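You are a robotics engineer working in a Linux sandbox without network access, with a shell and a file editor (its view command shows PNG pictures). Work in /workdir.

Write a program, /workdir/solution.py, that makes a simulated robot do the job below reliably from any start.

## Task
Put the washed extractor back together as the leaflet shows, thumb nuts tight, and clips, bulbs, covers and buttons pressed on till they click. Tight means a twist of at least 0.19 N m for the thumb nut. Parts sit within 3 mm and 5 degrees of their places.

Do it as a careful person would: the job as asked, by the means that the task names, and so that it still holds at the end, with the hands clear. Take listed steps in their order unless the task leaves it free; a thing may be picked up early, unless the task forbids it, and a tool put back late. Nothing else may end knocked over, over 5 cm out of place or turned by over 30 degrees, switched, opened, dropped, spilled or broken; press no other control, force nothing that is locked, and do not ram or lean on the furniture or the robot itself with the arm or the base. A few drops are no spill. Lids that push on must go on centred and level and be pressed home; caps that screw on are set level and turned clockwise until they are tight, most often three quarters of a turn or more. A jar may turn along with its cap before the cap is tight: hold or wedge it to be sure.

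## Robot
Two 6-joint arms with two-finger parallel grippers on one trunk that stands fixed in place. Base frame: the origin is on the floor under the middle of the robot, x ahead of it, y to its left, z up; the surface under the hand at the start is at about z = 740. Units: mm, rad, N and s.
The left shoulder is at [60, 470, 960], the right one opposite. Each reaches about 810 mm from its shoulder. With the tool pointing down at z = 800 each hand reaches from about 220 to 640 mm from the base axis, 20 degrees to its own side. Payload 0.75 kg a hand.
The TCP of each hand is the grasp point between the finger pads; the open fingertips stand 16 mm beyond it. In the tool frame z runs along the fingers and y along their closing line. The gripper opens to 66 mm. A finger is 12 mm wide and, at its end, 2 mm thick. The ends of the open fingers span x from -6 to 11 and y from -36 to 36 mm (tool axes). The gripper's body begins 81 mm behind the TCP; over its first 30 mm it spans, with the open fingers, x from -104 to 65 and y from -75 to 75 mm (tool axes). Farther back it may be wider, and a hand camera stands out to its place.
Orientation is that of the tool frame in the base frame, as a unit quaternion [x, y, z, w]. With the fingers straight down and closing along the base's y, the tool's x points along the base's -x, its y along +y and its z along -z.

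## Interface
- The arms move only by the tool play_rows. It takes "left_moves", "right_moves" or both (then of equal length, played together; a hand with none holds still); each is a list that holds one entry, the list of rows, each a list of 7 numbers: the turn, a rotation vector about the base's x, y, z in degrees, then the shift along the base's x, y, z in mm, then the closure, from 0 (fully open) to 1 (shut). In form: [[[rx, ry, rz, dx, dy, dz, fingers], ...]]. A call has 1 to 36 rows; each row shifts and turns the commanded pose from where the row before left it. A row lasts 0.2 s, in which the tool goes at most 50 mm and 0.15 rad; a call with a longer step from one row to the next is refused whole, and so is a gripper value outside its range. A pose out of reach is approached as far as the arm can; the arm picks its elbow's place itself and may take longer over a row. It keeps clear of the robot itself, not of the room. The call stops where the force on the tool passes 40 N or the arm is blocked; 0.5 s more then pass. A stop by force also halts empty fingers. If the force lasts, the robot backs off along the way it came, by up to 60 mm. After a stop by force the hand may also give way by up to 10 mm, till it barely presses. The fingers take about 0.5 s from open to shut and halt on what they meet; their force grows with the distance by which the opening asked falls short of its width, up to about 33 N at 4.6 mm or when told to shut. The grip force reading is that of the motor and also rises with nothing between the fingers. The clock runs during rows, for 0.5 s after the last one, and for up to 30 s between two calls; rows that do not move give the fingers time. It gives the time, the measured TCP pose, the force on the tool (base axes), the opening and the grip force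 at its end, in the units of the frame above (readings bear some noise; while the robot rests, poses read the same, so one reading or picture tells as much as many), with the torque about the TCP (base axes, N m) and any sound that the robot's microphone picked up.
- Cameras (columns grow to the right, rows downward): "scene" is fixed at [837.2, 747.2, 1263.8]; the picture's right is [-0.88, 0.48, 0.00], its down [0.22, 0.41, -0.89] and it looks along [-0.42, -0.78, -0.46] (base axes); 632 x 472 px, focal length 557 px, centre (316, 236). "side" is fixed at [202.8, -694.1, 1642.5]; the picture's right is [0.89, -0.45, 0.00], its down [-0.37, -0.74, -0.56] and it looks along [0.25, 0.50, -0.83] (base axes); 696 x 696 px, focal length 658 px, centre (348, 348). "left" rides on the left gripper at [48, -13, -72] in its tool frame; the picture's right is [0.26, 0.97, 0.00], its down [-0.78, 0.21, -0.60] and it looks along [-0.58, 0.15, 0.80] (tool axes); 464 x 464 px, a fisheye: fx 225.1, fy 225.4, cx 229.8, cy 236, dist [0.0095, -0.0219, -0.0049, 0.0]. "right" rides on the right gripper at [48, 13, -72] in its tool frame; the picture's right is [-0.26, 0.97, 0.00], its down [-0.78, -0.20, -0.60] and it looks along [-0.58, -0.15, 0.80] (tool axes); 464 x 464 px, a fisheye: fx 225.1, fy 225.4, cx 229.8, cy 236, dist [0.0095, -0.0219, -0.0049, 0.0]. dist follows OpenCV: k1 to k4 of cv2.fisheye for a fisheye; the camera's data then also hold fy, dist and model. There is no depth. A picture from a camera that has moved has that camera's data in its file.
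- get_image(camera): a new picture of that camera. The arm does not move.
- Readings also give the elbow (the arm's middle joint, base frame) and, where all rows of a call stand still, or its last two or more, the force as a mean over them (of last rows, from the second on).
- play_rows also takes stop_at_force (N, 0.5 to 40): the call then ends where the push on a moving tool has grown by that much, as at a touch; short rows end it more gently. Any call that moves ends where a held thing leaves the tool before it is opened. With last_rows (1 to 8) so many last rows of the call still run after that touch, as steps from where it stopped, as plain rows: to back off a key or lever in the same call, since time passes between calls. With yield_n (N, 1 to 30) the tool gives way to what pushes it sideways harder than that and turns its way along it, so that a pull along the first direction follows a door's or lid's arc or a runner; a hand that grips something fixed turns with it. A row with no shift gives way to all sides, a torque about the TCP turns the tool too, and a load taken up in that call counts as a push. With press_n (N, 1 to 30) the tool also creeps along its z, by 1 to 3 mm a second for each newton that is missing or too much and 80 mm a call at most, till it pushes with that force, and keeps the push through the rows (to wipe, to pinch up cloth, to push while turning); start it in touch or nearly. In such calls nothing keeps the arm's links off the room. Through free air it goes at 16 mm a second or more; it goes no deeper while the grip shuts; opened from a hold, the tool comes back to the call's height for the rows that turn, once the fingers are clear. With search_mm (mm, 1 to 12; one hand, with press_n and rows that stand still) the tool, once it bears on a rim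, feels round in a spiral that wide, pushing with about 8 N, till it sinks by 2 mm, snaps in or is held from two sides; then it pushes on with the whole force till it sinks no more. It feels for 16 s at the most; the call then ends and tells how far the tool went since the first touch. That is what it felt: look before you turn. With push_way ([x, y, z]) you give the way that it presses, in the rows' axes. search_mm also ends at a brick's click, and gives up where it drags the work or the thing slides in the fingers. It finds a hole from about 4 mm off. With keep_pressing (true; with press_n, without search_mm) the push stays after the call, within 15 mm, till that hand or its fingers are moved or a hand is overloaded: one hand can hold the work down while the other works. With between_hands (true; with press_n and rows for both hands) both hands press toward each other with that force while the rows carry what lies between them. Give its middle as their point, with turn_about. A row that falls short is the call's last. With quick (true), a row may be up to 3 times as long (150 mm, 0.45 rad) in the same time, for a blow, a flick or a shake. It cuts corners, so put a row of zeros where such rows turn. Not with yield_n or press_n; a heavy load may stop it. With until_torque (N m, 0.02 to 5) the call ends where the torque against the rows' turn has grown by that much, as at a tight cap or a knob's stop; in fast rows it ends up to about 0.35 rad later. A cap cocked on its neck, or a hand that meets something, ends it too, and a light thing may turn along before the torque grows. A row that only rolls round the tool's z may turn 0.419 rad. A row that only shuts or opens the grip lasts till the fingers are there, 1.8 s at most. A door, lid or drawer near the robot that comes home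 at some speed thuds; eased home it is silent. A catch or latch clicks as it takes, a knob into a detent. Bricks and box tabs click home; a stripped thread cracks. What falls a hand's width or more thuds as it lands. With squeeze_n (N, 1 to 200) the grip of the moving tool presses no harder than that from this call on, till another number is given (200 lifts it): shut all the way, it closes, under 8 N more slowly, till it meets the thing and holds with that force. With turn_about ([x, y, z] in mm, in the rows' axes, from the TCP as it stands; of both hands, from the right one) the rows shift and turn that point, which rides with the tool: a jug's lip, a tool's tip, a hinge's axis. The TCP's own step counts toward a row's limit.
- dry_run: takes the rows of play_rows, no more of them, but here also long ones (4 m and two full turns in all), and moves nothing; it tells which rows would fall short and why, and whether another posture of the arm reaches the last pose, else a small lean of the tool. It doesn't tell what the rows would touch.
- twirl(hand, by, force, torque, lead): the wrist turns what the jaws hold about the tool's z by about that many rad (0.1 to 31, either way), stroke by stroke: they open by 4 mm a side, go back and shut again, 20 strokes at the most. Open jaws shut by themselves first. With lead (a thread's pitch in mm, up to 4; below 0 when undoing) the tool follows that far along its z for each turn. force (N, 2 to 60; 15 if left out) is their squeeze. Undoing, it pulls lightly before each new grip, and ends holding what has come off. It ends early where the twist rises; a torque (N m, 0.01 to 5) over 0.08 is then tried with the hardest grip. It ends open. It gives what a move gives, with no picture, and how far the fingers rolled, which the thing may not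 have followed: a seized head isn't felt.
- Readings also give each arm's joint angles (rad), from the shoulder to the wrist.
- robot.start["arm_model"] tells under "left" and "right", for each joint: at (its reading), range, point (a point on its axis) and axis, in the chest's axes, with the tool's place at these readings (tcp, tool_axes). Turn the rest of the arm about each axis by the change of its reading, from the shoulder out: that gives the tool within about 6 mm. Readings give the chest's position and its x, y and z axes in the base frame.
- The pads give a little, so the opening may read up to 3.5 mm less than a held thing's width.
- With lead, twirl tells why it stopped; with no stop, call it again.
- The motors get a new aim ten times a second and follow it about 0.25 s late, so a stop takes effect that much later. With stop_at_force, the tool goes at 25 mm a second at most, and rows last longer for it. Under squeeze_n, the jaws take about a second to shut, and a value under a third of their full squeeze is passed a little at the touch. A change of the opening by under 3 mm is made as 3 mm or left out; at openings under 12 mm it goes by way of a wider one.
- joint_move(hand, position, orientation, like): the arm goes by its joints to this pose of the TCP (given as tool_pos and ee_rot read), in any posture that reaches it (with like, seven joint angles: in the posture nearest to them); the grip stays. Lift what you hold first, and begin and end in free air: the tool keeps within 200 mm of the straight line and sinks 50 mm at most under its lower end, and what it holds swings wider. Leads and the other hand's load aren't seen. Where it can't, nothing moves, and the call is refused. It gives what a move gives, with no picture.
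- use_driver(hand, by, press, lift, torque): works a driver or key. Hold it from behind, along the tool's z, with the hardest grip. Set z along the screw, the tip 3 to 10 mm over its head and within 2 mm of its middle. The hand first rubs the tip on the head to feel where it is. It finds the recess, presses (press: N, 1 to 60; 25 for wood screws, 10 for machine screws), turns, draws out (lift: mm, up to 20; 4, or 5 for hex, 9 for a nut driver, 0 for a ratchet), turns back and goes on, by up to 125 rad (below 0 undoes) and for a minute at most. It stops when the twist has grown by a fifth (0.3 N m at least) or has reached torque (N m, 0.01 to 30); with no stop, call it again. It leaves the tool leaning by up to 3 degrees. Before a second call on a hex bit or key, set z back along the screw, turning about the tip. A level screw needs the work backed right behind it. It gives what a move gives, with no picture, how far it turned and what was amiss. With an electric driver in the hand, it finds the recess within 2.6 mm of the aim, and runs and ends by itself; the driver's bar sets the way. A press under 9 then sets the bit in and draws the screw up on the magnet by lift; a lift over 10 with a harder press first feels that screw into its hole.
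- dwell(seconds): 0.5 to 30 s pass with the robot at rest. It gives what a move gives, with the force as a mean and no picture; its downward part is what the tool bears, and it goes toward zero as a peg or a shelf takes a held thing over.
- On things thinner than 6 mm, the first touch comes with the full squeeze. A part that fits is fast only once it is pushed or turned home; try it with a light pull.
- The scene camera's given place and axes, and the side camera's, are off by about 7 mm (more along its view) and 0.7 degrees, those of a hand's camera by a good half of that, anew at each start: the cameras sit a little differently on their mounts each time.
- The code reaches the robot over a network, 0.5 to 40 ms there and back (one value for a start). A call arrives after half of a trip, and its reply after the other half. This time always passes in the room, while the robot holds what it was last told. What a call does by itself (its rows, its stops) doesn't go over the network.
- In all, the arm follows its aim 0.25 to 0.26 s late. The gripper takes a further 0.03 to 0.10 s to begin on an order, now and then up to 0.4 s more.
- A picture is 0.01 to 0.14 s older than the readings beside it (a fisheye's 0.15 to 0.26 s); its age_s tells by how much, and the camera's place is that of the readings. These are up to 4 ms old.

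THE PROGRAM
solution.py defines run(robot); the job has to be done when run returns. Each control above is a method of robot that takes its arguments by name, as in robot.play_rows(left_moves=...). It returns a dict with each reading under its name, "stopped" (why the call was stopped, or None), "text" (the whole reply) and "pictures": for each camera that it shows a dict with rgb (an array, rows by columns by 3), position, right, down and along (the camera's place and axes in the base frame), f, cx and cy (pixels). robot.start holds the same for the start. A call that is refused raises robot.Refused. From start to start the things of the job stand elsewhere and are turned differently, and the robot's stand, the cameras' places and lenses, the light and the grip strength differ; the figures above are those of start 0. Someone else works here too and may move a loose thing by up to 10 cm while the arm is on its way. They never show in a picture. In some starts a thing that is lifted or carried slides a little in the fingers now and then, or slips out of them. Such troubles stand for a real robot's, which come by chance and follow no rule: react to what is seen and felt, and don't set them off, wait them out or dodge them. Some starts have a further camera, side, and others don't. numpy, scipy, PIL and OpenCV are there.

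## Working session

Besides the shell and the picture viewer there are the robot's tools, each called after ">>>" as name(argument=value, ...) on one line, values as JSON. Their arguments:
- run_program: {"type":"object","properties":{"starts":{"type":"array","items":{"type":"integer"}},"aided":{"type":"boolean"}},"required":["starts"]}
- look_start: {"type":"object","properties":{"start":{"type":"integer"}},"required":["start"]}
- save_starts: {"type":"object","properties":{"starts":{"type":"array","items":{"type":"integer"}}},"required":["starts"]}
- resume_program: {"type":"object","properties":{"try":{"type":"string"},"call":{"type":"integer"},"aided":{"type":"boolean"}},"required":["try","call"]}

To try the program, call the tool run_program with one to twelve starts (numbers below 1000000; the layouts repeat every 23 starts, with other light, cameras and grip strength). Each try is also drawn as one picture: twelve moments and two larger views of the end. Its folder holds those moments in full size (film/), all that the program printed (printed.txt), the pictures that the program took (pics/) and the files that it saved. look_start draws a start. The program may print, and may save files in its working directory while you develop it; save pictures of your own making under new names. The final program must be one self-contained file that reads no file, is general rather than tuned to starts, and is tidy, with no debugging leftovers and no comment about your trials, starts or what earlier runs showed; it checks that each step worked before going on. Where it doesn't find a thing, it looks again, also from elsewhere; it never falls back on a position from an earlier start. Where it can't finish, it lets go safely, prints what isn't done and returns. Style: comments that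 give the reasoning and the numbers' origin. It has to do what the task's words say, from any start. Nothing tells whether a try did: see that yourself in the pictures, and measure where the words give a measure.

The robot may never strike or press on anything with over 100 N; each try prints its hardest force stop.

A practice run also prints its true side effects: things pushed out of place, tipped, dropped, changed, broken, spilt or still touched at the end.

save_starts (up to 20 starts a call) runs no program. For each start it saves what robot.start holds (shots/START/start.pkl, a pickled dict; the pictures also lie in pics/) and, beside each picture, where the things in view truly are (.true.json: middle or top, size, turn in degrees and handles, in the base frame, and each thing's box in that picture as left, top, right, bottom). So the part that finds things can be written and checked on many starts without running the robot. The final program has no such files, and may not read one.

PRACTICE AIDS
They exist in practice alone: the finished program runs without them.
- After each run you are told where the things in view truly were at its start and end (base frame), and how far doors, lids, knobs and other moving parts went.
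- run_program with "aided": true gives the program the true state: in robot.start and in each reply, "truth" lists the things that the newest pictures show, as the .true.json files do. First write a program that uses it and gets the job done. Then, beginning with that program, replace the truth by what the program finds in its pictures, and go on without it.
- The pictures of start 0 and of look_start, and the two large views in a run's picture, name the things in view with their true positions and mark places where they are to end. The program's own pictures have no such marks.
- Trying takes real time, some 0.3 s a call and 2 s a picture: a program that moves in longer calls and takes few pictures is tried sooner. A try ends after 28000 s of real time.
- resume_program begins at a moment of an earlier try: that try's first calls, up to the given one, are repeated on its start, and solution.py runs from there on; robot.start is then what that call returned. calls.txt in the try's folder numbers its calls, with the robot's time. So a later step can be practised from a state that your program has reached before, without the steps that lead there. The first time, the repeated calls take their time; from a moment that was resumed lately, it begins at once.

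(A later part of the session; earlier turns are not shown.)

```bash
cd /workdir; cat src/20_picture.py src/30_body.py
```

```text
# ----------------------------------------------------------------------------------------------
# Shapes. A solid is an upright cylinder or box; an edge sample is a point and a tangent, with the
# top face on the tangent's left.
# ----------------------------------------------------------------------------------------------

def line(a, b, step=4.0):
    a, b = np.array(a, float), np.array(b, float)
    count = max(2, int(norm(b - a) / step))
    share = (np.arange(count)[:, None] + 1) / (count + 1)
    return np.hstack([a + share * (b - a), np.tile((b - a) / norm(b - a), (count, 1))])


def circle(x, y, z, r, step=3.0):
    a = np.linspace(0, 2 * np.pi, max(16, int(2 * np.pi * r / step)), endpoint=False)
    return np.stack([x + r * np.cos(a), y + r * np.sin(a), z + 0 * a, -np.sin(a), np.cos(a), 0 * a], 1)


def rectangle(x, y, z, half_x, half_y, step=4.0):
    corners = [(x + i * half_x, y + j * half_y, z) for i, j in ((-1, -1), (1, -1), (1, 1), (-1, 1))]
    return np.vstack([line(corners[i - 1], corners[i], step) for i in range(4)])


def hole(edges):
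    return edges * [1, 1, 1, -1, -1, -1]


class Cylinder:
    def __init__(self, radius, low, high, x=0.0, y=0.0):
        self.radius, self.low, self.high, self.middle = radius, low, high, np.array([x, y])

    def rim(self, z):
        return circle(*self.middle, z, self.radius, max(2.0, self.radius / 10))

    def uprights(self, eye):
        """Where the side's outline stands as seen from the eye."""
        d = eye[:2] - self.middle
        half = np.arccos(min(self.radius / (norm(d) + 1e-9), 1))
        return [self.middle + self.radius * rot_z(np.arctan2(d[1], d[0]) + s * half)[:2, 0] for s in (-1, 1)]

    def beside(self, P):
        return np.hypot(*(P[:, :2] - self.middle).T) - self.radius

    def crossing(self, P, D):
        """The stretch of each ray P + t D that lies within the outline."""
        p, d = P[:, :2] - self.middle, D[:, :2]
        a, b = (d * d).sum(1) + 1e-12, (p * d).sum(1)
        root = np.sqrt(np.maximum(b * b - a * ((p * p).sum(1) - self.radius ** 2), 0))
        return (-b - root) / a, (-b + root) / a


class Box:
    def __init__(self, half_x, half_y, low, high, x=0.0, y=0.0, corner=0.0):
        self.half, self.low, self.high, self.middle = np.array([half_x, half_y]), low, high, np.array([x, y])
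        self.corner = corner  # the radius of its upright edges

    def rim(self, z):
        edges = rectangle(*self.middle, z, *self.half)
        return edges[self.beside(edges) < 0.2]

    def uprights(self, eye):
        axes = [self.middle + (self.half - self.corner) * (i, j) for i in (-1, 1) for j in (-1, 1)]
        return [u for a in axes for u in Cylinder(self.corner, 0, 0, *a).uprights(eye)] if self.corner else axes

    def beside(self, P):
        d = np.abs(P[:, :2] - self.middle) - self.half + self.corner
        return np.hypot(*np.maximum(d, 0).T) + np.minimum(d.max(1), 0) - self.corner

    def crossing(self, P, D):
        ends = (np.array([-self.half, self.half])[:, None] + self.middle - P[:, :2]) / (D[:, :2] + 1e-9)
        return ends.min(0).max(1), ends.max(0).min(1)


def distance(solids, P):
    """From each point to the nearest solid; below zero inside one."""
    out = np.full(len(P), np.inf)
    for solid in solids:
        a, b = solid.beside(P), np.maximum(solid.low - P[:, 2], P[:, 2] - solid.high)
        out = np.minimum(out, np.hypot(np.maximum(a, 0), np.maximum(b, 0)) + np.minimum(np.maximum(a, b), 0))
    return out


def hidden(solids, P, eye):
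    """Which points have more than a millimetre of solid between them and the eye."""
    D = eye - P
    length, out = np.linalg.norm(D, axis=1), np.zeros(len(P), bool)
    for solid in solids:
        enter, leave = solid.crossing(P, D)
        ends = (np.array([[solid.low], [solid.high]]) - P[:, 2]) / (D[:, 2] + 1e-9)
        inside = np.minimum(np.minimum(leave, ends.max(0)), 1) - np.maximum(np.maximum(enter, ends.min(0)), 0)
        out |= inside * length > 1
    return out


# ----------------------------------------------------------------------------------------------
# Pictures and edge fitting
# ----------------------------------------------------------------------------------------------

class Picture:
    """A hand camera's fisheye picture. Points are given in the camera's frame."""

    def __init__(self, data):
        self.raw = np.asarray(data["rgb"], np.uint8)
        self.cast = np.ones(3, np.float32)
        self.focal = np.array([data["f"], data.get("fy", data["f"])])
        self.centre = np.array([data["cx"], data["cy"]])
        self.dist = np.array(data["dist"])
        axes = np.array([data["right"], data["down"], data["along"]]).T
        self.pose = self.given = pose(Rotation.from_matrix(axes).as_matrix(), data["position"])
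        self.free = self.disc = np.zeros(self.raw.shape[:2], np.uint8)  # free: the lens's disc less the fingers
        cv2.circle(self.disc, tuple(int(c) for c in self.centre), 233, 1, -1)
        self.disc[[0, 1, -2, -1]] = self.disc[:, [0, 1, -2, -1]] = 0

    def pale(self):
        """High for white alone."""
        return np.minimum.reduce(cv2.split(self.raw)).astype(np.float32)

    def _stretch(self, angle):
        a, k = np.minimum(angle * angle, 1.7), self.dist
        return 1 + a * (k[0] + a * (k[1] + a * (k[2] + a * k[3])))

    def project(self, P):
        r = np.hypot(P[..., 0], P[..., 1]) + 1e-9
        angle = np.arctan2(r, P[..., 2])
        return P[..., :2] * (angle * self._stretch(angle) / r)[..., None] * self.focal + self.centre

    def ray(self, uv):
        x = (np.asarray(uv, float) - self.centre) / self.focal
        angle = r = np.hypot(x[..., 0], x[..., 1]) + 1e-9
        for _ in range(6):
            angle = r / self._stretch(angle)
        return np.concatenate([x * (np.sin(angle) / r)[..., None], np.cos(angle)[..., None]], -1)

    @staticmethod
    def sample(image, uv):
        """The image's values at a list or a grid of pixels."""
        if uv.ndim == 2:  # OpenCV takes rows of limited length
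            rows = [Picture.sample(image, uv[None, i:i + 30000])[0] for i in range(0, len(uv), 30000)]
            return np.concatenate(rows) if rows else image[0, :0]
        return cv2.remap(image, uv.astype(np.float32), None, cv2.INTER_LINEAR)

    def pixels(self, points):
        """The pixels of points in the base frame."""
        return self.project(apply(inverse(self.pose), points))

    def sees(self, points, things=()):
        """Which points lie clear of the fingers and of the things, each its solids and its pose."""
        shown = self.sample(self.free, self.pixels(points)) > 0
        for solids, T in things:
            back = inverse(T)
            shown &= ~hidden(solids, apply(back, points), apply(back, self.pose[:3, 3]))
        return shown

    def offsets(self, T, edges, reach, tone):
        """For each edge sample of a thing at T (base frame): how far along its normal the picture
        has an edge (px), how steep that is, and how the offset changes with a small motion of the
        thing in its own axes. With a tone (a mix of the colours, or an image) only a rise of it
        toward the face counts, without one any change of colour."""
        M = inverse(self.pose) @ T
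        P = apply(M, edges[:, :3])
        uv = self.project(P)
        slopes = np.stack([self.project(P + 0.01 * axis) - uv for axis in M[:3, :3].T], 1) * 100
        along = (slopes * edges[:, 3:, None]).sum(1)
        along /= np.linalg.norm(along, axis=1, keepdims=True) + 1e-9
        normal = along[:, ::-1] * [1, -1]
        steps = np.arange(-reach - 1, reach + 1.01, 0.5)
        grid = uv[:, None] + steps[:, None] * normal[:, None]
        image = tone if isinstance(tone, np.ndarray) else self.raw
        profile = sum(self.sample(image, grid + k * along[:, None]).astype(np.float32) for k in (-0.8, 0, 0.8)) / 3
        if isinstance(tone, tuple):
            profile = profile @ (tone / self.cast)
        rise, at = (profile[:, 3:] - profile[:, :-3]) / 1.5, (steps[3:] + steps[:-3]) / 2
        if rise.ndim == 3:
            rise = np.linalg.norm(rise, axis=2)
        peak = (rise[:, 1:-1] >= rise[:, :-2]) & (rise[:, 1:-1] > rise[:, 2:])
        merit = peak * np.maximum(rise[:, 1:-1], 0) * np.exp(-(at[1:-1] / reach) ** 2)
        best, row = merit.argmax(1) + 1, np.arange(len(uv))
        a, b, c = rise[row, best - 1], rise[row, best], rise[row, best + 1]
        offset = at[best] + np.clip(0.25 * (a - c) / np.minimum(a - 2 * b + c, -1e-6), -0.5, 0.5)
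        shift = (slopes * normal[:, None]).sum(2)
        return offset, b * (merit.max(1) > 0), np.hstack([shift, np.cross(edges[:, :3], shift)])


class Fit:
    """A thing's pose refined on the edges of a picture, looked for within so many pixels, round
    after round. `edges(T)` gives those in view, as pairs of samples and the tone that shows them.
    The prior is a pose and its spread along and about the given axes."""

    def __init__(self, picture, T, edges, reaches, prior, spread, axes=np.eye(3), bleed=0.0):
        own = np.kron(np.eye(2), axes.T @ T[:3, :3]) / np.array(spread)[:, None]
        stiffness = own.T @ own
        self.pose, self.support, self.count, self.information = T, 0.0, 0, stiffness
        for reach in reaches:
            seen = [picture.offsets(self.pose, samples, reach, tone) for samples, tone in edges(self.pose) if len(samples)]
            if not seen:
                return
            offset, slope, J = (np.concatenate(x) for x in zip(*seen))
            offset = offset + bleed
            trust, pull, x = np.clip((slope - 2.5) / 10, 0, 1), gap(self.pose, prior), np.zeros(6)  # grain stays under 2.5
            for share in (1, 0.5, 0.3, 0.2):  # outliers lose their say step by step
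                weight = 2 * trust / (1 + ((offset - J @ x) / max(reach * share, 0.6)) ** 2) ** 2
                self.information = J.T @ (J * weight[:, None]) + stiffness
                x = np.linalg.solve(self.information, J.T @ (weight * offset) + stiffness @ pull)
            self.pose = self.pose @ small(x)
            agree = np.minimum(4 * trust, 1) * (np.abs(offset - J @ x) < 0.9)
            self.support, self.count = float(agree.mean()), len(offset)


# ----------------------------------------------------------------------------------------------
# The extractor's body, measured in the hand cameras' pictures. Its frame: x along the long side,
# y toward the back (away from the buttons), z = 0 in the top face.
# ----------------------------------------------------------------------------------------------

TABLE = 740.0
BODY_HEIGHT = 52.3
BODY_HALF = (179.5, 112.7)
FAN = (0.0, 32.3)
WELLS = [(-120.0, 32.3), (120.0, 32.3)]
POCKET = (62.1, -82.8)
STUDS = [(0.0, -32.7), (0.0, 97.3)]
PEGS = [(-120.0, -32.7), (120.0, -32.7)]
SOCKETS = [(-148.0, -81.0), (148.0, -81.0)]
DISCS = {"red": (-11.8, -79.9), "green": (-49.8, -79.9), "yellow": (-87.9, -79.9)}
OPENINGS = ([Cylinder(54.4, -40, 0, *FAN), Box(31.85, 18.9, -20, 0, *POCKET)] + [Box(42, 57.15, -30, 0, *w) for w in WELLS]
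            + [Cylinder(13.4, 0, 0, *d) for d in DISCS.values()])
BODY = [Box(*BODY_HALF, -BODY_HEIGHT, 0)]
TOP_EDGES = np.vstack([rectangle(0, 0, 0, *BODY_HALF, 5)] + [hole(o.rim(0)) for o in OPENINGS])


def level_grid(low, high, z, step):
    """Points on a level plane; rows go along y, columns along x."""
    x, y = np.meshgrid(np.arange(low[0], high[0], step), np.arange(low[1], high[1], step))
    return np.stack([x, y, np.full(x.shape, float(z))], -1)


def body_guesses(picture):
    """Rough poses of the body: where the picture, laid on the top face's plane, is white on the
    face and darker in its openings and round it."""
    step, z = 5.0, TABLE + BODY_HEIGHT
    grid = level_grid((0, -650), (950, 650), z, step)
    uv = picture.pixels(grid)
    pale, free = picture.sample(picture.pale(), uv), picture.sample(picture.free, uv)
    white = np.percentile(pale[free > 0], 95)
    evidence = (np.clip((pale / white - 0.8) / 0.12, -1, 1) * free).astype(np.float32)
    window = level_grid((-240, -240), (241, 241), 0, step)
    found = []
    for yaw in np.arange(0, 360, 5) * DEG:
        P = window.reshape(-1, 3) @ rot_z(yaw)
        outside = BODY[0].beside(P)
        face = (outside < 0) & (distance(OPENINGS, P) > 0)
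        template = np.where(face, 1, -1.0 * (outside < 20)).astype(np.float32).reshape(window.shape[:2])
        _, score, _, (column, row) = cv2.minMaxLoc(cv2.filter2D(evidence, -1, template, borderType=cv2.BORDER_CONSTANT))
        found.append((score, pose(rot_z(yaw), grid[row, column])))
    return [T for _, T in sorted(found, key=lambda f: -f[0])[:4]]


def fit_body(picture, guess, spread, reaches, things=()):
    """Fit the top face's edges. White spreads over a darker neighbour by about 0.28 px."""
    pale = picture.pale()
    return Fit(picture, guess, lambda T: [(TOP_EDGES[picture.sees(apply(T, TOP_EDGES[:, :3]), things)], pale)],
               reaches, guess, spread, bleed=0.28)


def colour_cast(pictures, body):
    """The colour that the white top face takes on, where it isn't overexposed."""
    spots = level_grid((-170, -105), (170, 105), 0, 8).reshape(-1, 3)
    spots = apply(body, spots[distance(OPENINGS, spots) > 6])
    seen = np.vstack([p.sample(p.raw, p.pixels(spots[p.sees(spots)])) for p in pictures]).astype(np.float32)
    seen = seen[(seen.max(1) < 250) & (seen.min(1) > 120)]
    return np.median(seen / seen.mean(1, keepdims=True), 0) if len(seen) > 20 else np.ones(3, np.float32)


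def search_body(picture, guesses, things=()):
    """The best fit from guesses that may be a few centimetres and degrees off."""
    best = None
    for guess in guesses:
        for shift in ((0, 0, 0), (0, 0, 15), (0, 0, -15), (12, 12, 0), (-12, 12, 0), (12, -12, 0), (-12, -12, 0)):
            fit = fit_body(picture, shifted(guess, shift), [30] * 3 + [0.1] * 3, (14, 10, 7, 5, 3, 2, 2), things)
            if best is None or fit.support * fit.count > best.support * best.count:
                best = fit
            if best.support > 0.8 and best.count > 150:
                return best
    return best
```

```bash
cd /workdir; cat src/35_parts.py src/60_survey.py src/65_scene.py
```

```text
# ----------------------------------------------------------------------------------------------
# The loose parts. Sizes are measured in the hand cameras' pictures; a part's origin is the middle
# of its foot.
# ----------------------------------------------------------------------------------------------

TRAY_FLOOR = 4.0
NO_EDGES = np.zeros((0, 6))
# Tones: mixes of red, green and blue in which a part is lighter than what lies round it. Those
# that sum to zero are blind to shadows.
YELLOWISH, REDDISH, GREENISH, BLUISH = (1, 0, -1), (1, -1, 0), (-0.5, 1, -0.5), (0, -1, 1)
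DARK, LIGHT = (-0.33, -0.33, -0.33), (1, 0, 0)


class Kind:
    """solids: its shape; marks: edges on its upper side; face: points where it has its colour
    (red, green and blue in shares of 300); contrast: its tone against the table or a tray, in
    log units; period: the turn after which it looks the same, 0 if it is round."""

    def __init__(self, name, solids, marks, face, colour, tone, contrast, period=0.0, plain=()):
        self.name, self.solids, self.marks, self.face = name, [*solids, *plain], marks, face[:, :3]
        self.colour, self.tone, self.contrast, self.period = np.array(colour), tone, contrast, period
        self.toned = solids  # the plain solids have another colour
        self.rims = np.vstack([s.rim(z) for s in self.solids for z in (s.low, s.high)])
        self.height, self.radius = self.rims[:, 2].max(), np.hypot(*self.rims[:, :2].T).max()

    def edges(self, picture, things=(), toned=True):
        """For a Fit: the outline in the part's tone, and the marks and plain solids in colour."""
        def in_view(T):
            eye = apply(inverse(T), picture.pose[:3, 3])
            E = np.vstack([self.rims] + [line((*u, s.low), (*u, s.high), 2) for s in self.solids for u in s.uprights(eye)])
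            E = E[picture.sees(apply(T, E[:, :3]), things) & ~hidden(self.solids, E[:, :3], eye)]
            across = np.cross(eye - E[:, :3], E[:, 3:])
            across /= np.linalg.norm(across, axis=1, keepdims=True) + 1e-9
            left, right = (hidden(self.solids, 2 * (E[:, :3] + s * across) - eye, eye) for s in (1, -1))
            E = np.where(right[:, None], hole(E), E)[left != right]
            own = (distance(self.toned, E[:, :3]) < 0.1) & toned
            marks = self.marks[picture.sees(apply(T, self.marks[:, :3]), things)]
            return [(E[own], self.tone), (np.vstack([E[~own], marks]), None)]

        return in_view

    def likeness(self, picture, T, things=()):
        """From 0 to 1: how well the colour fits."""
        spots = apply(T, self.face)
        spots = spots[picture.sees(spots, things)]
        if len(spots) < 3:
            return 0.0
        colour = np.median(picture.sample(picture.raw, picture.pixels(spots)), 0) / picture.cast + 1e-3
        if norm(self.colour - 100) < 10 and (colour.mean() > 90 if self.tone is DARK else colour.mean() < 50):
            return 0.0  # black and grey differ in lightness alone
        allowed = 7 + 0.2 * norm(self.colour - 100)
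        return float(np.exp(-0.5 * (norm(300 * colour / colour.sum() - self.colour) / allowed) ** 2))


def button(name, colour, tone, contrast):
    return Kind(name + " button", [Cylinder(10, 0, 18)], NO_EDGES, circle(0, 0, 18, 4), colour, tone, contrast)


EARS = [(0, -65), (0, 65)]
IMPELLER = Kind("impeller", [Cylinder(50, 0, 28)], np.vstack([circle(0, 0, 28, 41, 5), circle(0, 0, 18, 11), circle(0, 0, 18, 3.2)]),
                circle(0, 0, 28, 45), (63, 93, 143), BLUISH, 0.3)
GUARD = Kind("guard", [Cylinder(57, 0, 3), Cylinder(10, 3, 20)] + [Cylinder(11, 0, 3, *e) for e in EARS],
             np.vstack([circle(0, 0, 20, 10)] + [circle(*e, 3, 3.4) for e in EARS]), circle(0, 0, 20, 5), (101, 100, 99), REDDISH, 0.12, np.pi)
CHARCOAL = Kind("charcoal filter", [Box(34, 55, 0, 8), Box(4, 18, 8, 23)], NO_EDGES, rectangle(0, 0, 8, 22, 42), (97, 98, 105), DARK, 0.7, np.pi)
GREASE = Kind("grease filter", [Box(40, 55, 0, 5), Box(4, 18, 5, 22)], NO_EDGES, rectangle(0, 0, 5, 26, 42), (97, 99, 104), REDDISH, 0.14, np.pi)
CUP = Kind("grease cup", [Box(29.2, 16.2, 0, 31.5, corner=2.5)], NO_EDGES, rectangle(0, 0, 30, 27, 14), (150, 100, 50), YELLOWISH, 0.6, np.pi)
NUT = Kind("thumb nut", [Cylinder(12.3, 0, 15)], circle(0, 0, 15, 3), circle(0, 0, 15, 7.5), (134, 112, 54), YELLOWISH, 0.6)
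CLIP = Kind("clip", [Cylinder(14.5, 0, 2.5), Cylinder(7.8, 2.5, 19)], NO_EDGES, circle(0, 0, 19, 4), (97, 98, 105), DARK, 0.6)
BULB = Kind("bulb", [Cylinder(8, 9, 27.5)], NO_EDGES, np.vstack([circle(0, 0, z, 3) for z in (15, 21)]), (122, 112, 66), YELLOWISH, 0.4,
            plain=[Cylinder(5.7, 0, 9)])
COVER = Kind("lamp cover", [Cylinder(21.5, 0, 35)], circle(0, 0, 35, 21.5), circle(0, 0, 35, 12), (96, 100, 104), LIGHT, 0.25)
BUTTONS = {"red": button("red", (182, 61, 57), REDDISH, 0.7), "green": button("green", (82, 141, 77), GREENISH, 0.35),
           "yellow": button("yellow", (145, 123, 33), YELLOWISH, 0.9)}
COUNTS = {IMPELLER: 1, GUARD: 1, CHARCOAL: 2, GREASE: 2, CUP: 1, NUT: 3, CLIP: 2, BULB: 2, COVER: 2, **{b: 1 for b in BUTTONS.values()}}


def aligned(kind, T, like):
    """Of the poses in which the part looks as at T, the one turned most nearly like another."""
    D = T[:3, :3].T @ like[:3, :3]
    spin = np.arctan2(D[1, 0] - D[0, 1], D[0, 0] + D[1, 1])
    return T @ pose(rot_z(spin - wrap(spin, kind.period) if kind.period else spin))


class Sighting:
    def __init__(self, kind, T, merit):
        self.kind, self.pose, self.merit = kind, T, merit

    @property
    def middle(self):
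        return apply(self.pose, (0, 0, self.kind.height / 2))


def lying(kind, middle, yaw, floor):
    """A round part on its side, its top toward yaw; its x points down."""
    R = rot_z(yaw) @ rot_y(np.pi / 2)
    return pose(R, np.array([*middle[:2], floor + kind.radius]) - R[:, 2] * kind.height / 2)


def floor_under(picture, middle, radius):
    """The trays are teal; the table is grey."""
    ring = circle(middle[0], middle[1], TABLE, radius + 4)[:, :3]
    colour = picture.sample(picture.raw, picture.pixels(ring[picture.sees(ring)])) / picture.cast
    return TABLE + TRAY_FLOOR * (len(colour) > 0 and np.mean(colour[:, 1] > 1.11 * colour[:, 0]) > 0.4)


class PlanView:
    """A picture laid on a level plane a little over the table, in logs of its colours."""
    STEP = 2.5

    def __init__(self, picture, height, around, span, things):
        self.grid = level_grid(around[:2] - span, around[:2] + span, TABLE + height, self.STEP)
        uv = picture.pixels(self.grid)
        self.logs = np.log(picture.sample(picture.raw, uv) / picture.cast + 15)
        self.free = picture.sample(picture.free, uv).astype(np.float32)
        for solids, T in things:
            back = inverse(T)
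            self.free.flat[hidden(solids, apply(back, self.grid.reshape(-1, 3)), apply(back, picture.pose[:3, 3]))] = 0

    def blobs(self, kind):
        """Places and turns at which a band just inside the part's footprint is lighter in the
        part's tone than a band just outside."""
        skip = 2 if kind.radius > 40 else 1
        tone, free = (self.logs @ np.array(kind.tone, np.float32))[::skip, ::skip], self.free[::skip, ::skip].copy()
        best, turn = np.zeros_like(tone), np.zeros_like(tone)
        for yaw, bands in footprints(kind, skip * self.STEP):
            means = []
            for band in bands:
                total, share = (cv2.filter2D(a, -1, band, borderType=cv2.BORDER_CONSTANT) for a in (tone * free, free))
                means.append(np.where(share > 0.5, total / np.maximum(share, 0.5), np.nan))
            score = np.nan_to_num(means[0] - means[1]) / kind.contrast
            best, turn = np.maximum(best, score), np.where(score > best, yaw, turn)
        peaks = np.argwhere((best > 0.45) & (best == cv2.dilate(best, np.ones((9, 9)))))
        return [(self.grid[skip * i, skip * j], turn[i, j]) for i, j in sorted(peaks, key=lambda ij: -best[tuple(ij)])[:6]]


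@functools.cache
def footprints(kind, step):
    half, out = step * np.ceil((kind.radius + 9) / step), []
    window = level_grid((-half, -half), (half + 1, half + 1), 0, step)
    for yaw in np.arange(0, kind.period + 1e-3, 10 * DEG)[:18]:
        off = np.min([s.beside(window.reshape(-1, 3) @ rot_z(yaw)) for s in kind.solids], 0).reshape(window.shape[:2])
        out.append((yaw, [(band / band.sum()).astype(np.float32) for band in ((off < -1) & (off > -7), (off > 3) & (off < 9))]))
    return out


def fit_resting(picture, kind, guess, things, reaches=(7, 4, 3, 2, 2)):
    """Fit a part that rests on a level surface, whose height is known to a millimetre or two."""
    spins = kind.period > 0 or abs(guess[2, 2]) < 0.5
    spread = [10, 10, 1.2, 0.3 * DEG, 0.3 * DEG, (20 if spins else 0.1) * DEG]
    fit = Fit(picture, guess, kind.edges(picture, things), reaches, guess, spread)
    rim = apply(fit.pose, kind.rims[:, :3])
    return Sighting(kind, fit.pose, fit.support * kind.likeness(picture, fit.pose, things) * min(1, 1.3 * picture.sees(rim, things).mean()))


def detect(picture, kinds, around, span, things):
    """The parts of these kinds that the picture shows within a span of a place, each with a merit."""
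    out, plans = [], {}
    for kind in kinds:
        height = 5 if kind.solids[0].high < 10 else 18 if kind.solids[0].high >= 28 else 10
        if height not in plans:
            plans[height] = PlanView(picture, height, around, span, things)
        for middle, yaw in plans[height].blobs(kind):
            floor = floor_under(picture, middle, kind.radius)
            if kind is BULB:  # it lies on its side, and the blob is its glass alone
                guesses = [lying(kind, middle - 4 * toward(a), a, floor) for a in np.arange(0, 360, 30) * DEG]
            else:  # the cup is so tall that its blob tells little of its turn
                guesses = [pose(rot_z(yaw + a * DEG), [*middle[:2], floor]) for a in range(0, 180, 30 if kind is CUP else 180)]
            guesses = [T for T in guesses if kind.likeness(picture, T, things) > 0.1]
            if len(guesses) > 1:
                guesses = [max((fit_resting(picture, kind, T, things, (3, 2) if kind is BULB else (9, 5, 2)) for T in guesses), key=lambda s: s.merit).pose]
            out += [fit_resting(picture, kind, T, things) for T in guesses]
    return [s for s in out if s.merit > 0.25]


# ----------------------------------------------------------------------------------------------
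# The first look round
# ----------------------------------------------------------------------------------------------

def locate_body(arms, robot):
    """A first pose of the body, good to a few centimetres."""
    pictures = [arm.develop(Picture(robot.start["pictures"][arm.name]), 20) for arm in arms]
    fits = [search_body(p, body_guesses(p)) for p in pictures]
    for arm in arms:
        arm.park()
    elsewhere = [(arm, y) for y in (60, 260) for arm in arms]
    while not any(fit.support > 0.6 and fit.count > 150 for fit in fits):
        if not elsewhere:
            return None
        arm, y = elsewhere.pop(0)
        arm.swing(pose(tool_axes(0, 15 * DEG), (400, arm.side * y, 1000)))
        picture = arm.develop(arm.look(), 20)
        fits = [search_body(picture, body_guesses(picture))]
        arm.park()
    best = max(fits, key=lambda fit: fit.support ** 3 * fit.count).pose
    return pose(rot_z(yaw_of(best)), [*best[:2, 3], TABLE + BODY_HEIGHT])


def survey_poses(arm, body):
    """In along the near part of the arm's side, round the body with the wrist turned every way
    (which tells the joints' offsets apart), and to and fro over the middle and the far part."""
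    side, z = arm.side, TABLE + 180
    near = [pose(tool_axes(side * heading * DEG, 0), (390, side * y, z)) for y, heading in ((570, 0), (380, -15), (190, 15), (20, -20))]
    aim, over = body[:3, 3] + [-10, side * 50, 0], []
    for turn, tilt, height in ((85, 12, 120), (40, 35, 110), (0, -8, 150), (-40, 35, 110), (-85, 12, 120)):
        heading = arm.kin.bearing(aim) + side * turn * DEG
        over.append(pose(tool_axes(heading, tilt * DEG), aim + height * (UP - 0.7 * np.tan(tilt * DEG) * toward(heading))))
    spots = [(body[0, 3] + 100, side * body[1, 3] + 70, 26), (520, 230, 12), (510, 410, 10), (510, 590, 10), (650, 540, 28), (640, 330, 28)]
    far = [pose(tool_axes(arm.kin.bearing((x, side * y)), tilt * DEG), (x, side * y, z)) for x, y, tilt in spots]
    return [arm.within_reach(T) for T in near + over + far]


def body_views(pictures, body, rough):
    """The body's pose in the camera for each picture that shows much of it from near by."""
    views = []
    for arm, picture in pictures:
        if arm.develop(picture).sees(apply(body, TOP_EDGES[:, :3])).sum() < 200 or norm(gap(picture.pose, body)[:3]) > 400:
            continue
        guesses = [body]
        if rough:
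            guesses += [T for T in body_guesses(picture) if norm(gap(T, body) * [1, 1, 1, 300, 300, 300]) < 150]
        fit = search_body(picture, guesses)
        if fit.support > 0.75 and fit.count > 150:
            views.append((arm, picture, inverse(picture.pose) @ fit.pose))
    return views


def survey(arms, body):
    """Pictures of the whole table; they also calibrate the arms. Gives them and the body's pose."""
    pictures, fingers = [], {}
    for arm in arms:
        own = []
        for T in survey_poses(arm, body):
            arm.swing(T)
            own.append(arm.look())
        arm.park()
        fingers[arm] = arm.fit_fingers(own)
        arm.mount = inverse(fingers[arm].pose) @ arm.given_mount
        pictures += [(arm, picture) for picture in own]
    for rough in (True, False):
        views = body_views(pictures, body, rough)
        body = calibrate(arms, views, fingers, body)
    for arm in arms:
        arm.cast = colour_cast([picture for owner, picture, _ in views if owner is arm], body)
    return [arm.develop(picture) for arm, picture in pictures], body


# ----------------------------------------------------------------------------------------------
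# What stands where
# ----------------------------------------------------------------------------------------------

LEAFLET = [Box(40, 200, 0, 308, x=40)]  # leaning back by 26 degrees, with its prop behind it
TRAY_RIM = 15.0
HOLES = [Cylinder(54.4, -36, 99, *FAN), Box(31.8, 18.9, -18, 99, *POCKET)] + [Box(36, 57, -33, 99, *well) for well in WELLS]
FITTINGS = ([Cylinder(3, 0, 14, *p) for p in STUDS] + [Cylinder(3, 0, 11, *p) for p in (*PEGS, *DISCS.values())]
            + [Cylinder(r, 0, h, *p) for p in SOCKETS for r, h in ((10.5, 9), (17.5, 4))])


def find_leaflet(pictures, body):
    """Its foot is a light line against its own shadow, some way behind the body."""
    x, y, yaw = (a.reshape(-1, 1, 1) for a in np.meshgrid(np.arange(150, 330, 4), np.arange(-80, 81, 40), np.arange(-24, 25, 2) * DEG))
    back = np.concatenate([np.cos(yaw), np.sin(yaw), 0 * yaw], 2)
    foot = np.concatenate([body[0, 3] + x, body[1, 3] + y, TABLE + 0 * x], 2)
    P = (foot + np.linspace(-195, 195, 14)[:, None] * np.cross(UP, back)).reshape(-1, 3)
    step, total, count = 4 * np.repeat(back[:, 0], 14, 0), np.zeros(len(P)), np.zeros(len(P))
    for picture in pictures:
        if norm(picture.pose[:2, 3] - body[:2, 3]) < 250:
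            pale, shown = np.log(picture.pale() + 15), picture.sees(P, [(BODY, body)])
            behind, before = (picture.sample(pale, picture.pixels(P + s * step)) for s in (1, -1))
            total, count = total + shown * np.clip(behind - before, -0.2, 0.2), count + shown
    best = (total / (count + 1)).reshape(-1, 14).sum(1).argmax()
    return pose(rot_z(yaw[best, 0, 0]) @ rot_y(26 * DEG), foot[best, 0])


class Ground:
    """The table seen from above, each spot from the picture that shows it best: the trays, and
    where it is flat."""
    STEP = 4.0

    def __init__(self, pictures, things):
        self.grid = level_grid((180, -760), (860, 760), TABLE + TRAY_FLOOR, self.STEP)
        P = self.grid.reshape(-1, 3)
        blur, colour = np.full(len(P), np.inf), np.zeros((len(P), 3), np.float32)
        for picture in pictures:
            d = picture.pose[:3, 3] - P
            own = (d * d).sum(1) / d[:, 2]
            better = np.flatnonzero(own < blur)
            better = better[picture.sees(P[better], things)]
            blur[better], colour[better] = own[better], picture.sample(picture.raw, picture.pixels(P[better])) / picture.cast
        red, green, blue = cv2.split(cv2.blur(colour.reshape(self.grid.shape), (2, 2)) + 1)
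        teal = (green > 1.11 * red) & (np.abs(blue / green - 1.03) < 0.1) & (green > 60)
        grey = (np.abs(red / green - 1) < 0.06) & (np.abs(blue / green - 1) < 0.09) & (green > 60) & (green < 185)
        self.trays = []
        for outline in cv2.findContours(cv2.morphologyEx(teal.astype(np.uint8), cv2.MORPH_OPEN, np.ones((2, 2))), cv2.RETR_EXTERNAL, cv2.CHAIN_APPROX_SIMPLE)[0]:
            middle, size, turn = cv2.minAreaRect(outline)
            half = np.array(size) * self.STEP / 2
            if 90 < half.min() < 150 and 140 < half.max() < 200:
                self.trays.append((half, pose(rot_z(turn * DEG), [*(P[0, :2] + np.array(middle) * self.STEP), TABLE])))
        self.floor = np.where(grey.ravel(), TABLE, np.nan)
        for half, T in self.trays:
            off = Box(*half, 0, 0).beside(apply(inverse(T), P))
            self.floor[off < 6] = np.nan
            self.floor[off < -12] = TABLE + TRAY_FLOOR
        self.floor = self.floor.reshape(teal.shape)

    def solids(self):
        """The trays' rims and floors."""
        return [([Box(4, half[1], 0, TRAY_RIM, x=s * (half[0] - 4)) for s in (-1, 1)]
                 + [Box(half[0], 4, 0, TRAY_RIM, y=s * (half[1] - 4)) for s in (-1, 1)], T) for half, T in self.trays]

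    def floor_at(self, P):
        column, row = np.round((P[:, :2] - self.grid[0, 0, :2]) / self.STEP).astype(int).T
        return self.floor[row.clip(0, self.floor.shape[0] - 1), column.clip(0, self.floor.shape[1] - 1)]


def look_at_all(picture, kinds, things):
    """Sightings in the middle of a picture, their merits lowered where they are far or seen aslant."""
    eye, ray = picture.pose[:3, 3], picture.pose[:3, :3] @ picture.ray((232, 140))
    sightings = detect(picture, kinds, eye + ray * (TABLE - eye[2]) / min(ray[2], -0.6), 260, things)
    for sighting in sightings:
        d = eye - sighting.middle
        sighting.merit *= min(1, 300 / norm(d)) * min(1, 1.2 * d[2] / norm(d))
    return sightings


def overlap(a, b):
    """Whether two sightings claim the same room."""
    big, little = sorted((a, b), key=lambda s: -s.kind.radius)
    inner = apply(inverse(big.pose), little.middle[None])
    return distance(big.kind.solids[:1], inner * [1, 1, 0] + big.kind.solids[0].high * UP)[0] < 0.6 * little.kind.radius


def pool(sightings, wanted, known=()):
    """The likeliest parts, so many of each kind. A sighting gains by others that agree with it."""
    def worth(sighting):
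        same = sorted((s.merit for s in sightings if s.kind is sighting.kind and norm(s.middle - sighting.middle) < 7), reverse=True)
        return sighting.merit + 0.15 * sum(same[:3]) + 0.15 * (sighting.kind.radius > 40)

    found = []
    for sighting in sorted((s for s in sightings if s.merit > 0.4), key=worth, reverse=True):
        if sum(s.kind is sighting.kind for s in found) < wanted.get(sighting.kind, 0) and not any(overlap(sighting, s) for s in (*found, *known)):
            found.append(sighting)
    return found
```

```bash
cd /workdir; cat src/70_plan.py src/75_steps.py
```

```text
# ----------------------------------------------------------------------------------------------
# Planning: which arm takes a part, how the hand leans and faces, and where it is handed on
# ----------------------------------------------------------------------------------------------

PAD = np.array([4.0, 0.0, 12.0])  # the point of the tool that is brought onto a part's axis
TILTS = (0, 8, 15, 21, 27, 32, 36, 40, 44, 48, 52, -10, -20, -28, -35)
STEEP = (40, 45, 50, 55, 60, 65)
ALL_ROUND = range(0, 360, 15)
# How a standing part is gripped: the lowest fingertip's height over its foot, and the width
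# between the pads for each heading of the hand in the part's frame.
TAB = {90: 8, 270: 8, 0: 36, 180: 36}
GRIPS = {kind: (tip, width if isinstance(width, dict) else dict.fromkeys(ALL_ROUND, width)) for kind, tip, width in (
    (IMPELLER, 7, 22), (GUARD, 8, 22), (CHARCOAL, 12, TAB), (GREASE, 10, TAB), (CUP, 22, {0: 33, 180: 33}), (NUT, 4, 24.6),
    (CLIP, 8, 15.6), (BULB, 14, 16), (COVER, 15, 43), *((b, 7, 20) for b in BUTTONS.values()))}
HOLLOWS = {IMPELLER: [Cylinder(41, 3, 99)]}


def edge_points(corners, pairs, step):
    return np.vstack([np.linspace(corners[a], corners[b], int(norm(corners[a] - corners[b]) / step) + 2) for a, b in pairs])


def box_points(low, high, step):
    axes = [np.linspace(a, b, int((b - a) / step) + 2) for a, b in zip(low, high)]
    return np.stack(np.meshgrid(*axes), -1).reshape(-1, 3)


FINGER_POINTS = np.vstack([edge_points(BLADE, ((0, 1), (2, 3), (0, 4), (1, 6), (2, 5), (3, 7), (5, 8)), 6), KNUCKLE])
# The gripper's body fills its given bounds only as a cross: the rail, a housing, the camera.
HAND_POINTS = np.vstack([box_points((-24, -75, -111), (24, 75, -77), 14), box_points((-104, -24, -130), (-45, 24, -91), 14),
                         *(np.linspace((x, -25, z), (x, 25, z), 7) for x, z in ((45, -75), (56, -68), (66, -77), (58, -90)))])


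def hand_cloud(opening):
    """Points on the gripper, and the room that each should have: more the farther it is from the tips."""
    points = np.vstack([*both_fingers(FINGER_POINTS, opening), HAND_POINTS])
    return points, 1.5 + 0.04 * np.linalg.norm(points - [4, 0, 16], axis=1).clip(0, 100) * (points[:, 2] < 8)


def is_lying(T):
    return abs(T[2, 2]) < 0.5


@functools.cache
def grasp(kind, heading, tilt):
    """The tool's pose in the frame of a standing part."""
    R = tool_axes(heading * DEG, tilt * DEG)
    drop = -((BLADE[:2] - PAD) @ R[2]).min()
    return pose(R, (GRIPS[kind][0] + drop if kind is not BULB else 19.5) * UP - R @ PAD)


def holds(kind, T):
    """Every way to grip a part at T: the tool's pose, the width, and a key that is the same for
    two of them if the part sits alike in the fingers."""
    if is_lying(T):
        middle, axis = apply(T, (0, 0, 19.5 if kind is BULB else kind.height / 2)), np.arctan2(T[1, 2], T[0, 2])
        for key in (*STEEP, 70, 80, 90, 100, 110, 120, 128, 135):  # the key is the tilt once the part stands
            for sense in (1, -1):
                R = tool_axes(axis + (sense < 0) * np.pi, sense * (key - 90) * DEG)
                yield sense * key, pose(R, middle - R @ PAD), 2 * kind.radius
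        for tilt in TILTS:  # by its two ends, only to bring it nearer
            for sense in (1, -1):
                R = tool_axes(axis + sense * np.pi / 2, tilt * DEG)
                yield (tilt, "ends"), pose(R, apply(T, (0, 0, kind.height / 2)) - R @ PAD), kind.height
        return
    for heading, width in GRIPS[kind][1].items():
        for tilt in TILTS if kind is not BULB else (*STEEP, *(-a for a in STEEP)):
            yield (tilt, heading % 180) if kind.period else tilt, T @ grasp(kind, heading, tilt), width


class Move:
    """One arm takes a part at one tool pose and sets it down at another, on its goal or on the way."""

    def __init__(self, arm, pick, place, width, goal, cost):
        self.arm, self.pick, self.place, self.width, self.goal, self.cost = arm, pick, place, width, goal, cost


class Scene:
    """All that is known to stand on the table. Fitted parts have their poses in the body's frame."""

    def __init__(self, body, leaflet, ground):
        self.body, self.leaflet, self.ground = body, leaflet, ground
        self.loose, self.fitted = [], []

    def parts(self, skip=None):
        return ([(p.kind, p.pose) for p in self.loose if p is not skip]
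                + [(p.kind, self.body @ p.pose) for p in self.fitted if p is not skip])

    def things(self, skip=None):
        """What can hide something from a camera."""
        return [(BODY, self.body), (LEAFLET, self.leaflet)] + [(kind.solids, T) for kind, T in self.parts(skip)]

    def floor(self, P):
        """The height of the flat surface under each point; NaN where none is known."""
        own = apply(inverse(self.body), P * [1, 1, 0]) * [1, 1, 0]
        off = BODY[0].beside(own)
        return np.where(off > 2, self.ground.floor_at(P), np.where((off < -2) & (distance(HOLES, own) > 1), self.body[2, 3], np.nan))

    def flat_spots(self):
        P = level_grid((250, -600), (740, 600), 0, 10).reshape(-1, 3)
        P[:, 2] = np.where(BODY[0].beside(apply(inverse(self.body), P)) < 0, self.body[2, 3], self.ground.floor_at(P))
        return P[np.isfinite(P[:, 2])]

    def bears(self, spot, kind):
        """Whether the part would stand firm there; a large one may bridge an opening of the body."""
        if kind.radius < 40:
            return bool(np.all(self.floor(circle(*spot, 0.6 * kind.radius + 8 + 10 * (kind is BULB))[:, :3]) == spot[2]))
        ring = circle(0, 0, 0, 47, 10)[:, :3]
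        ring = ring[self.floor(spot + ring) == spot[2]]
        return len(ring) > 0 and (ring @ circle(0, 0, 0, 1)[:, :3].T).max(0).min() > 20

    def obstacles(self, skip=None, more=()):
        """Solids, the hollows in them, the inverse of their pose, their radius and their top."""
        out = [(BODY, HOLES, self.body, 215, 0), (FITTINGS, [], self.body, 215, 14), (LEAFLET, [], self.leaflet, 400, 300)]
        out += [(solids, [], T, 215, TRAY_RIM) for solids, T in self.ground.solids()]
        out += [(kind.solids, HOLLOWS.get(kind, []), T, kind.radius + kind.height * is_lying(T), kind.height) for kind, T in (*self.parts(skip), *more)]
        return [(solids, hollows, inverse(T), T[:3, 3], radius, top + 10 * is_lying(T)) for solids, hollows, T, radius, top in out]


def room(obstacles, P, wanted, cap=8.0):
    """How much more room than wanted the tightest of the points has, up to a cap."""
    least = min(cap, 3 * (P[:, 2] - TABLE - wanted).min() + 2)
    for solids, hollows, back, origin, radius, top in obstacles:
        near = (P[:, 2] - wanted - cap < origin[2] + top) & (np.abs(P[:, :2] - origin[:2]).max(1) - wanted - cap < radius)
        if near.any():
            inside = apply(back, P[near])
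            d = distance(solids, inside)
            least = min(least, ((np.maximum(d, -distance(hollows, inside)) if hollows else d) - wanted[near]).min())
            if least < 0:
                break
    return least


def strain(arm, T):
    """What a tool pose costs by the arm's posture, also 25 mm higher; None if it can't be taken."""
    if norm(arm.kin.wrist(raised(T, 25))) > arm.kin.upper + arm.kin.fore - 12:
        return None
    spare = min(arm.kin.spare(T), arm.kin.spare(raised(T, 25)))
    if spare < 0:
        return None
    q = arm.kin.solve(T)
    return (np.arccos(min(-T[2, 2], 1)) / DEG + 0.6 * max(0, 30 - spare) + 0.04 * abs(q[5]) / DEG + 0.05 * abs(q[3]) / DEG
            + 0.5 * max(0, 28 - q[4] / DEG))


def tightness(obstacles, T, width):
    """What a tool pose costs by what stands round it and over it; None if the hand doesn't fit."""
    points, wanted = hand_cloud(width + 12)
    least = room(obstacles, apply(T, points), wanted)
    if least >= 0:
        least = min(least, room(obstacles, apply(raised(T, 30), points), wanted))
    return None if least < 0 else 3 * (8 - least)


class Options:
    """An arm's ways to grip a part at one pose, by key. The costly check for room is made on demand."""

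    def __init__(self, arm, kind, T, obstacles):
        self.obstacles, self.by_key, self.checked = obstacles, {}, {}
        for key, tool, width in holds(kind, T):
            cost = strain(arm, tool)
            if cost is not None:  # a tab's ends give a poor hold on its turn
                self.by_key.setdefault(key, []).append((cost + 12 * (width == TAB[0]), tool, width))
        for ways in self.by_key.values():
            ways.sort(key=lambda way: way[0])

    def any(self):
        return any(self.best(key)[1] is not None for key in self.by_key)

    def best(self, key):
        if key not in self.checked:
            best = (np.inf, None, None)
            for cost, tool, width in self.by_key[key]:
                if cost >= best[0]:
                    break
                more = tightness(self.obstacles, tool, width)
                if more is not None and cost + more < best[0]:
                    best = (cost + more, tool, width)
            self.checked[key] = best
        return self.checked[key]


def match(arm, picks, places, goal):
    """The cheapest move with the same hold at both ends, or None."""
    best = None
    for bound, key in sorted(((ways[0][0] + places.by_key[key][0][0], key) for key, ways in picks.by_key.items() if key in places.by_key),
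                             key=lambda pair: pair[0]):
        if best and bound >= best.cost:
            break
        if picks.best(key)[1] is not None and places.best(key)[1] is not None:
            (a, pick, width), (b, place, _) = picks.best(key), places.best(key)
            if not best or a + b < best.cost:
                best = Move(arm, pick, place, width, goal, a + b)
    return best


class Planner:
    def __init__(self, scene, arms, part, goal):
        self.scene, self.arms, self.part, self.kind, self.goal = scene, arms, part, part.kind, goal
        self.picks = {arm: Options(arm, self.kind, part.pose, scene.obstacles()) for arm in arms}
        self.places = {arm: self.options_at(arm, goal) for arm in arms}

    def options_at(self, arm, T):
        return Options(arm, self.kind, T, self.scene.obstacles(self.part, [(self.kind, T)]))

    def direct(self):
        moves = [match(arm, self.picks[arm], self.places[arm], self.goal) for arm in self.arms]
        return min(filter(None, moves), key=lambda move: move.cost, default=None)

    def resting_places(self):
        """Poses in which the part can wait, the likeliest to serve first."""
        kind, scene, out = self.kind, self.scene, []
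        givers, takers = ([arm for arm in self.arms if options[arm].any()] for options in (self.picks, self.places))
        if not takers or not givers:
            return []
        spots, obstacles = scene.flat_spots(), scene.obstacles(self.part)
        far = sum(np.min([np.maximum(np.hypot(*(spots - arm.kin.shoulder)[:, :2].T), 540) for arm in arms], 0) ** 3 for arms in (givers, takers))
        outline = np.vstack([kind.rims[::2, :3], [0, 0, 0], 0.5 * kind.rims[::4, :3]])
        for spot in spots[np.argsort(far + 2e4 * np.hypot(*(spots - self.goal[:3, 3])[:, :2].T))[:1500]]:
            if any(norm(spot - T[:3, 3]) < 22 for T in out) or not scene.bears(spot, kind):
                continue
            for yaw in np.arange(0, 360 if kind is BULB else 180 if kind.period else 1, 30 if kind is BULB else 15) * DEG + yaw_of(scene.body):
                T = lying(kind, spot, yaw, spot[2]) if kind is BULB else pose(rot_z(yaw), spot)
                P = apply(T, outline)
                P[:, 2] = np.maximum(P[:, 2], spot[2] + 6)
                if room(obstacles, P, np.full(len(P), 5.0), 0) >= 0:
                    out.append(T)
            if len(out) > 150:
                break
        return out

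    def relayed(self):
        """The first of two moves by way of a resting place, or None."""
        best, served = None, 0
        for T in self.resting_places():
            there = {arm: self.options_at(arm, T) for arm in self.arms}
            first, second = (min(filter(None, moves), key=lambda move: move.cost, default=None) for moves in (
                [match(arm, self.picks[arm], there[arm], T) for arm in self.arms],
                [match(arm, there[arm], self.places[arm], self.goal) for arm in self.arms]))
            if first and second:
                first.cost += second.cost
                best, served = first if not best or first.cost < best.cost else best, served + 1
                if served > 12:
                    break
        return best


# ----------------------------------------------------------------------------------------------
# The leaflet's steps
# ----------------------------------------------------------------------------------------------

class Seat:
    """Where a part belongs in the body's frame, and the height at which its foot meets what guides it."""

    def __init__(self, kind, place, z, mouth):
        self.kind, self.pose, self.mouth = kind, pose(p=(*place, z)), mouth


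STEPS = [[Seat(IMPELLER, FAN, -36, 0)], [Seat(NUT, FAN, -18, -6)], [Seat(GUARD, FAN, 0, 14)], [Seat(NUT, p, 3, 14) for p in STUDS],
         [Seat(CHARCOAL, p, -32.5, 0) for p in WELLS], [Seat(GREASE, p, -7, 0) for p in WELLS], [Seat(CLIP, p, 0, 11) for p in PEGS],
         [Seat(BULB, p, 0, 9) for p in SOCKETS], [Seat(COVER, p, 0, 6) for p in SOCKETS], [Seat(CUP, POCKET, -18, 0)],
         *([Seat(BUTTONS[colour], p, 0, 11)] for colour, p in DISCS.items())]
```

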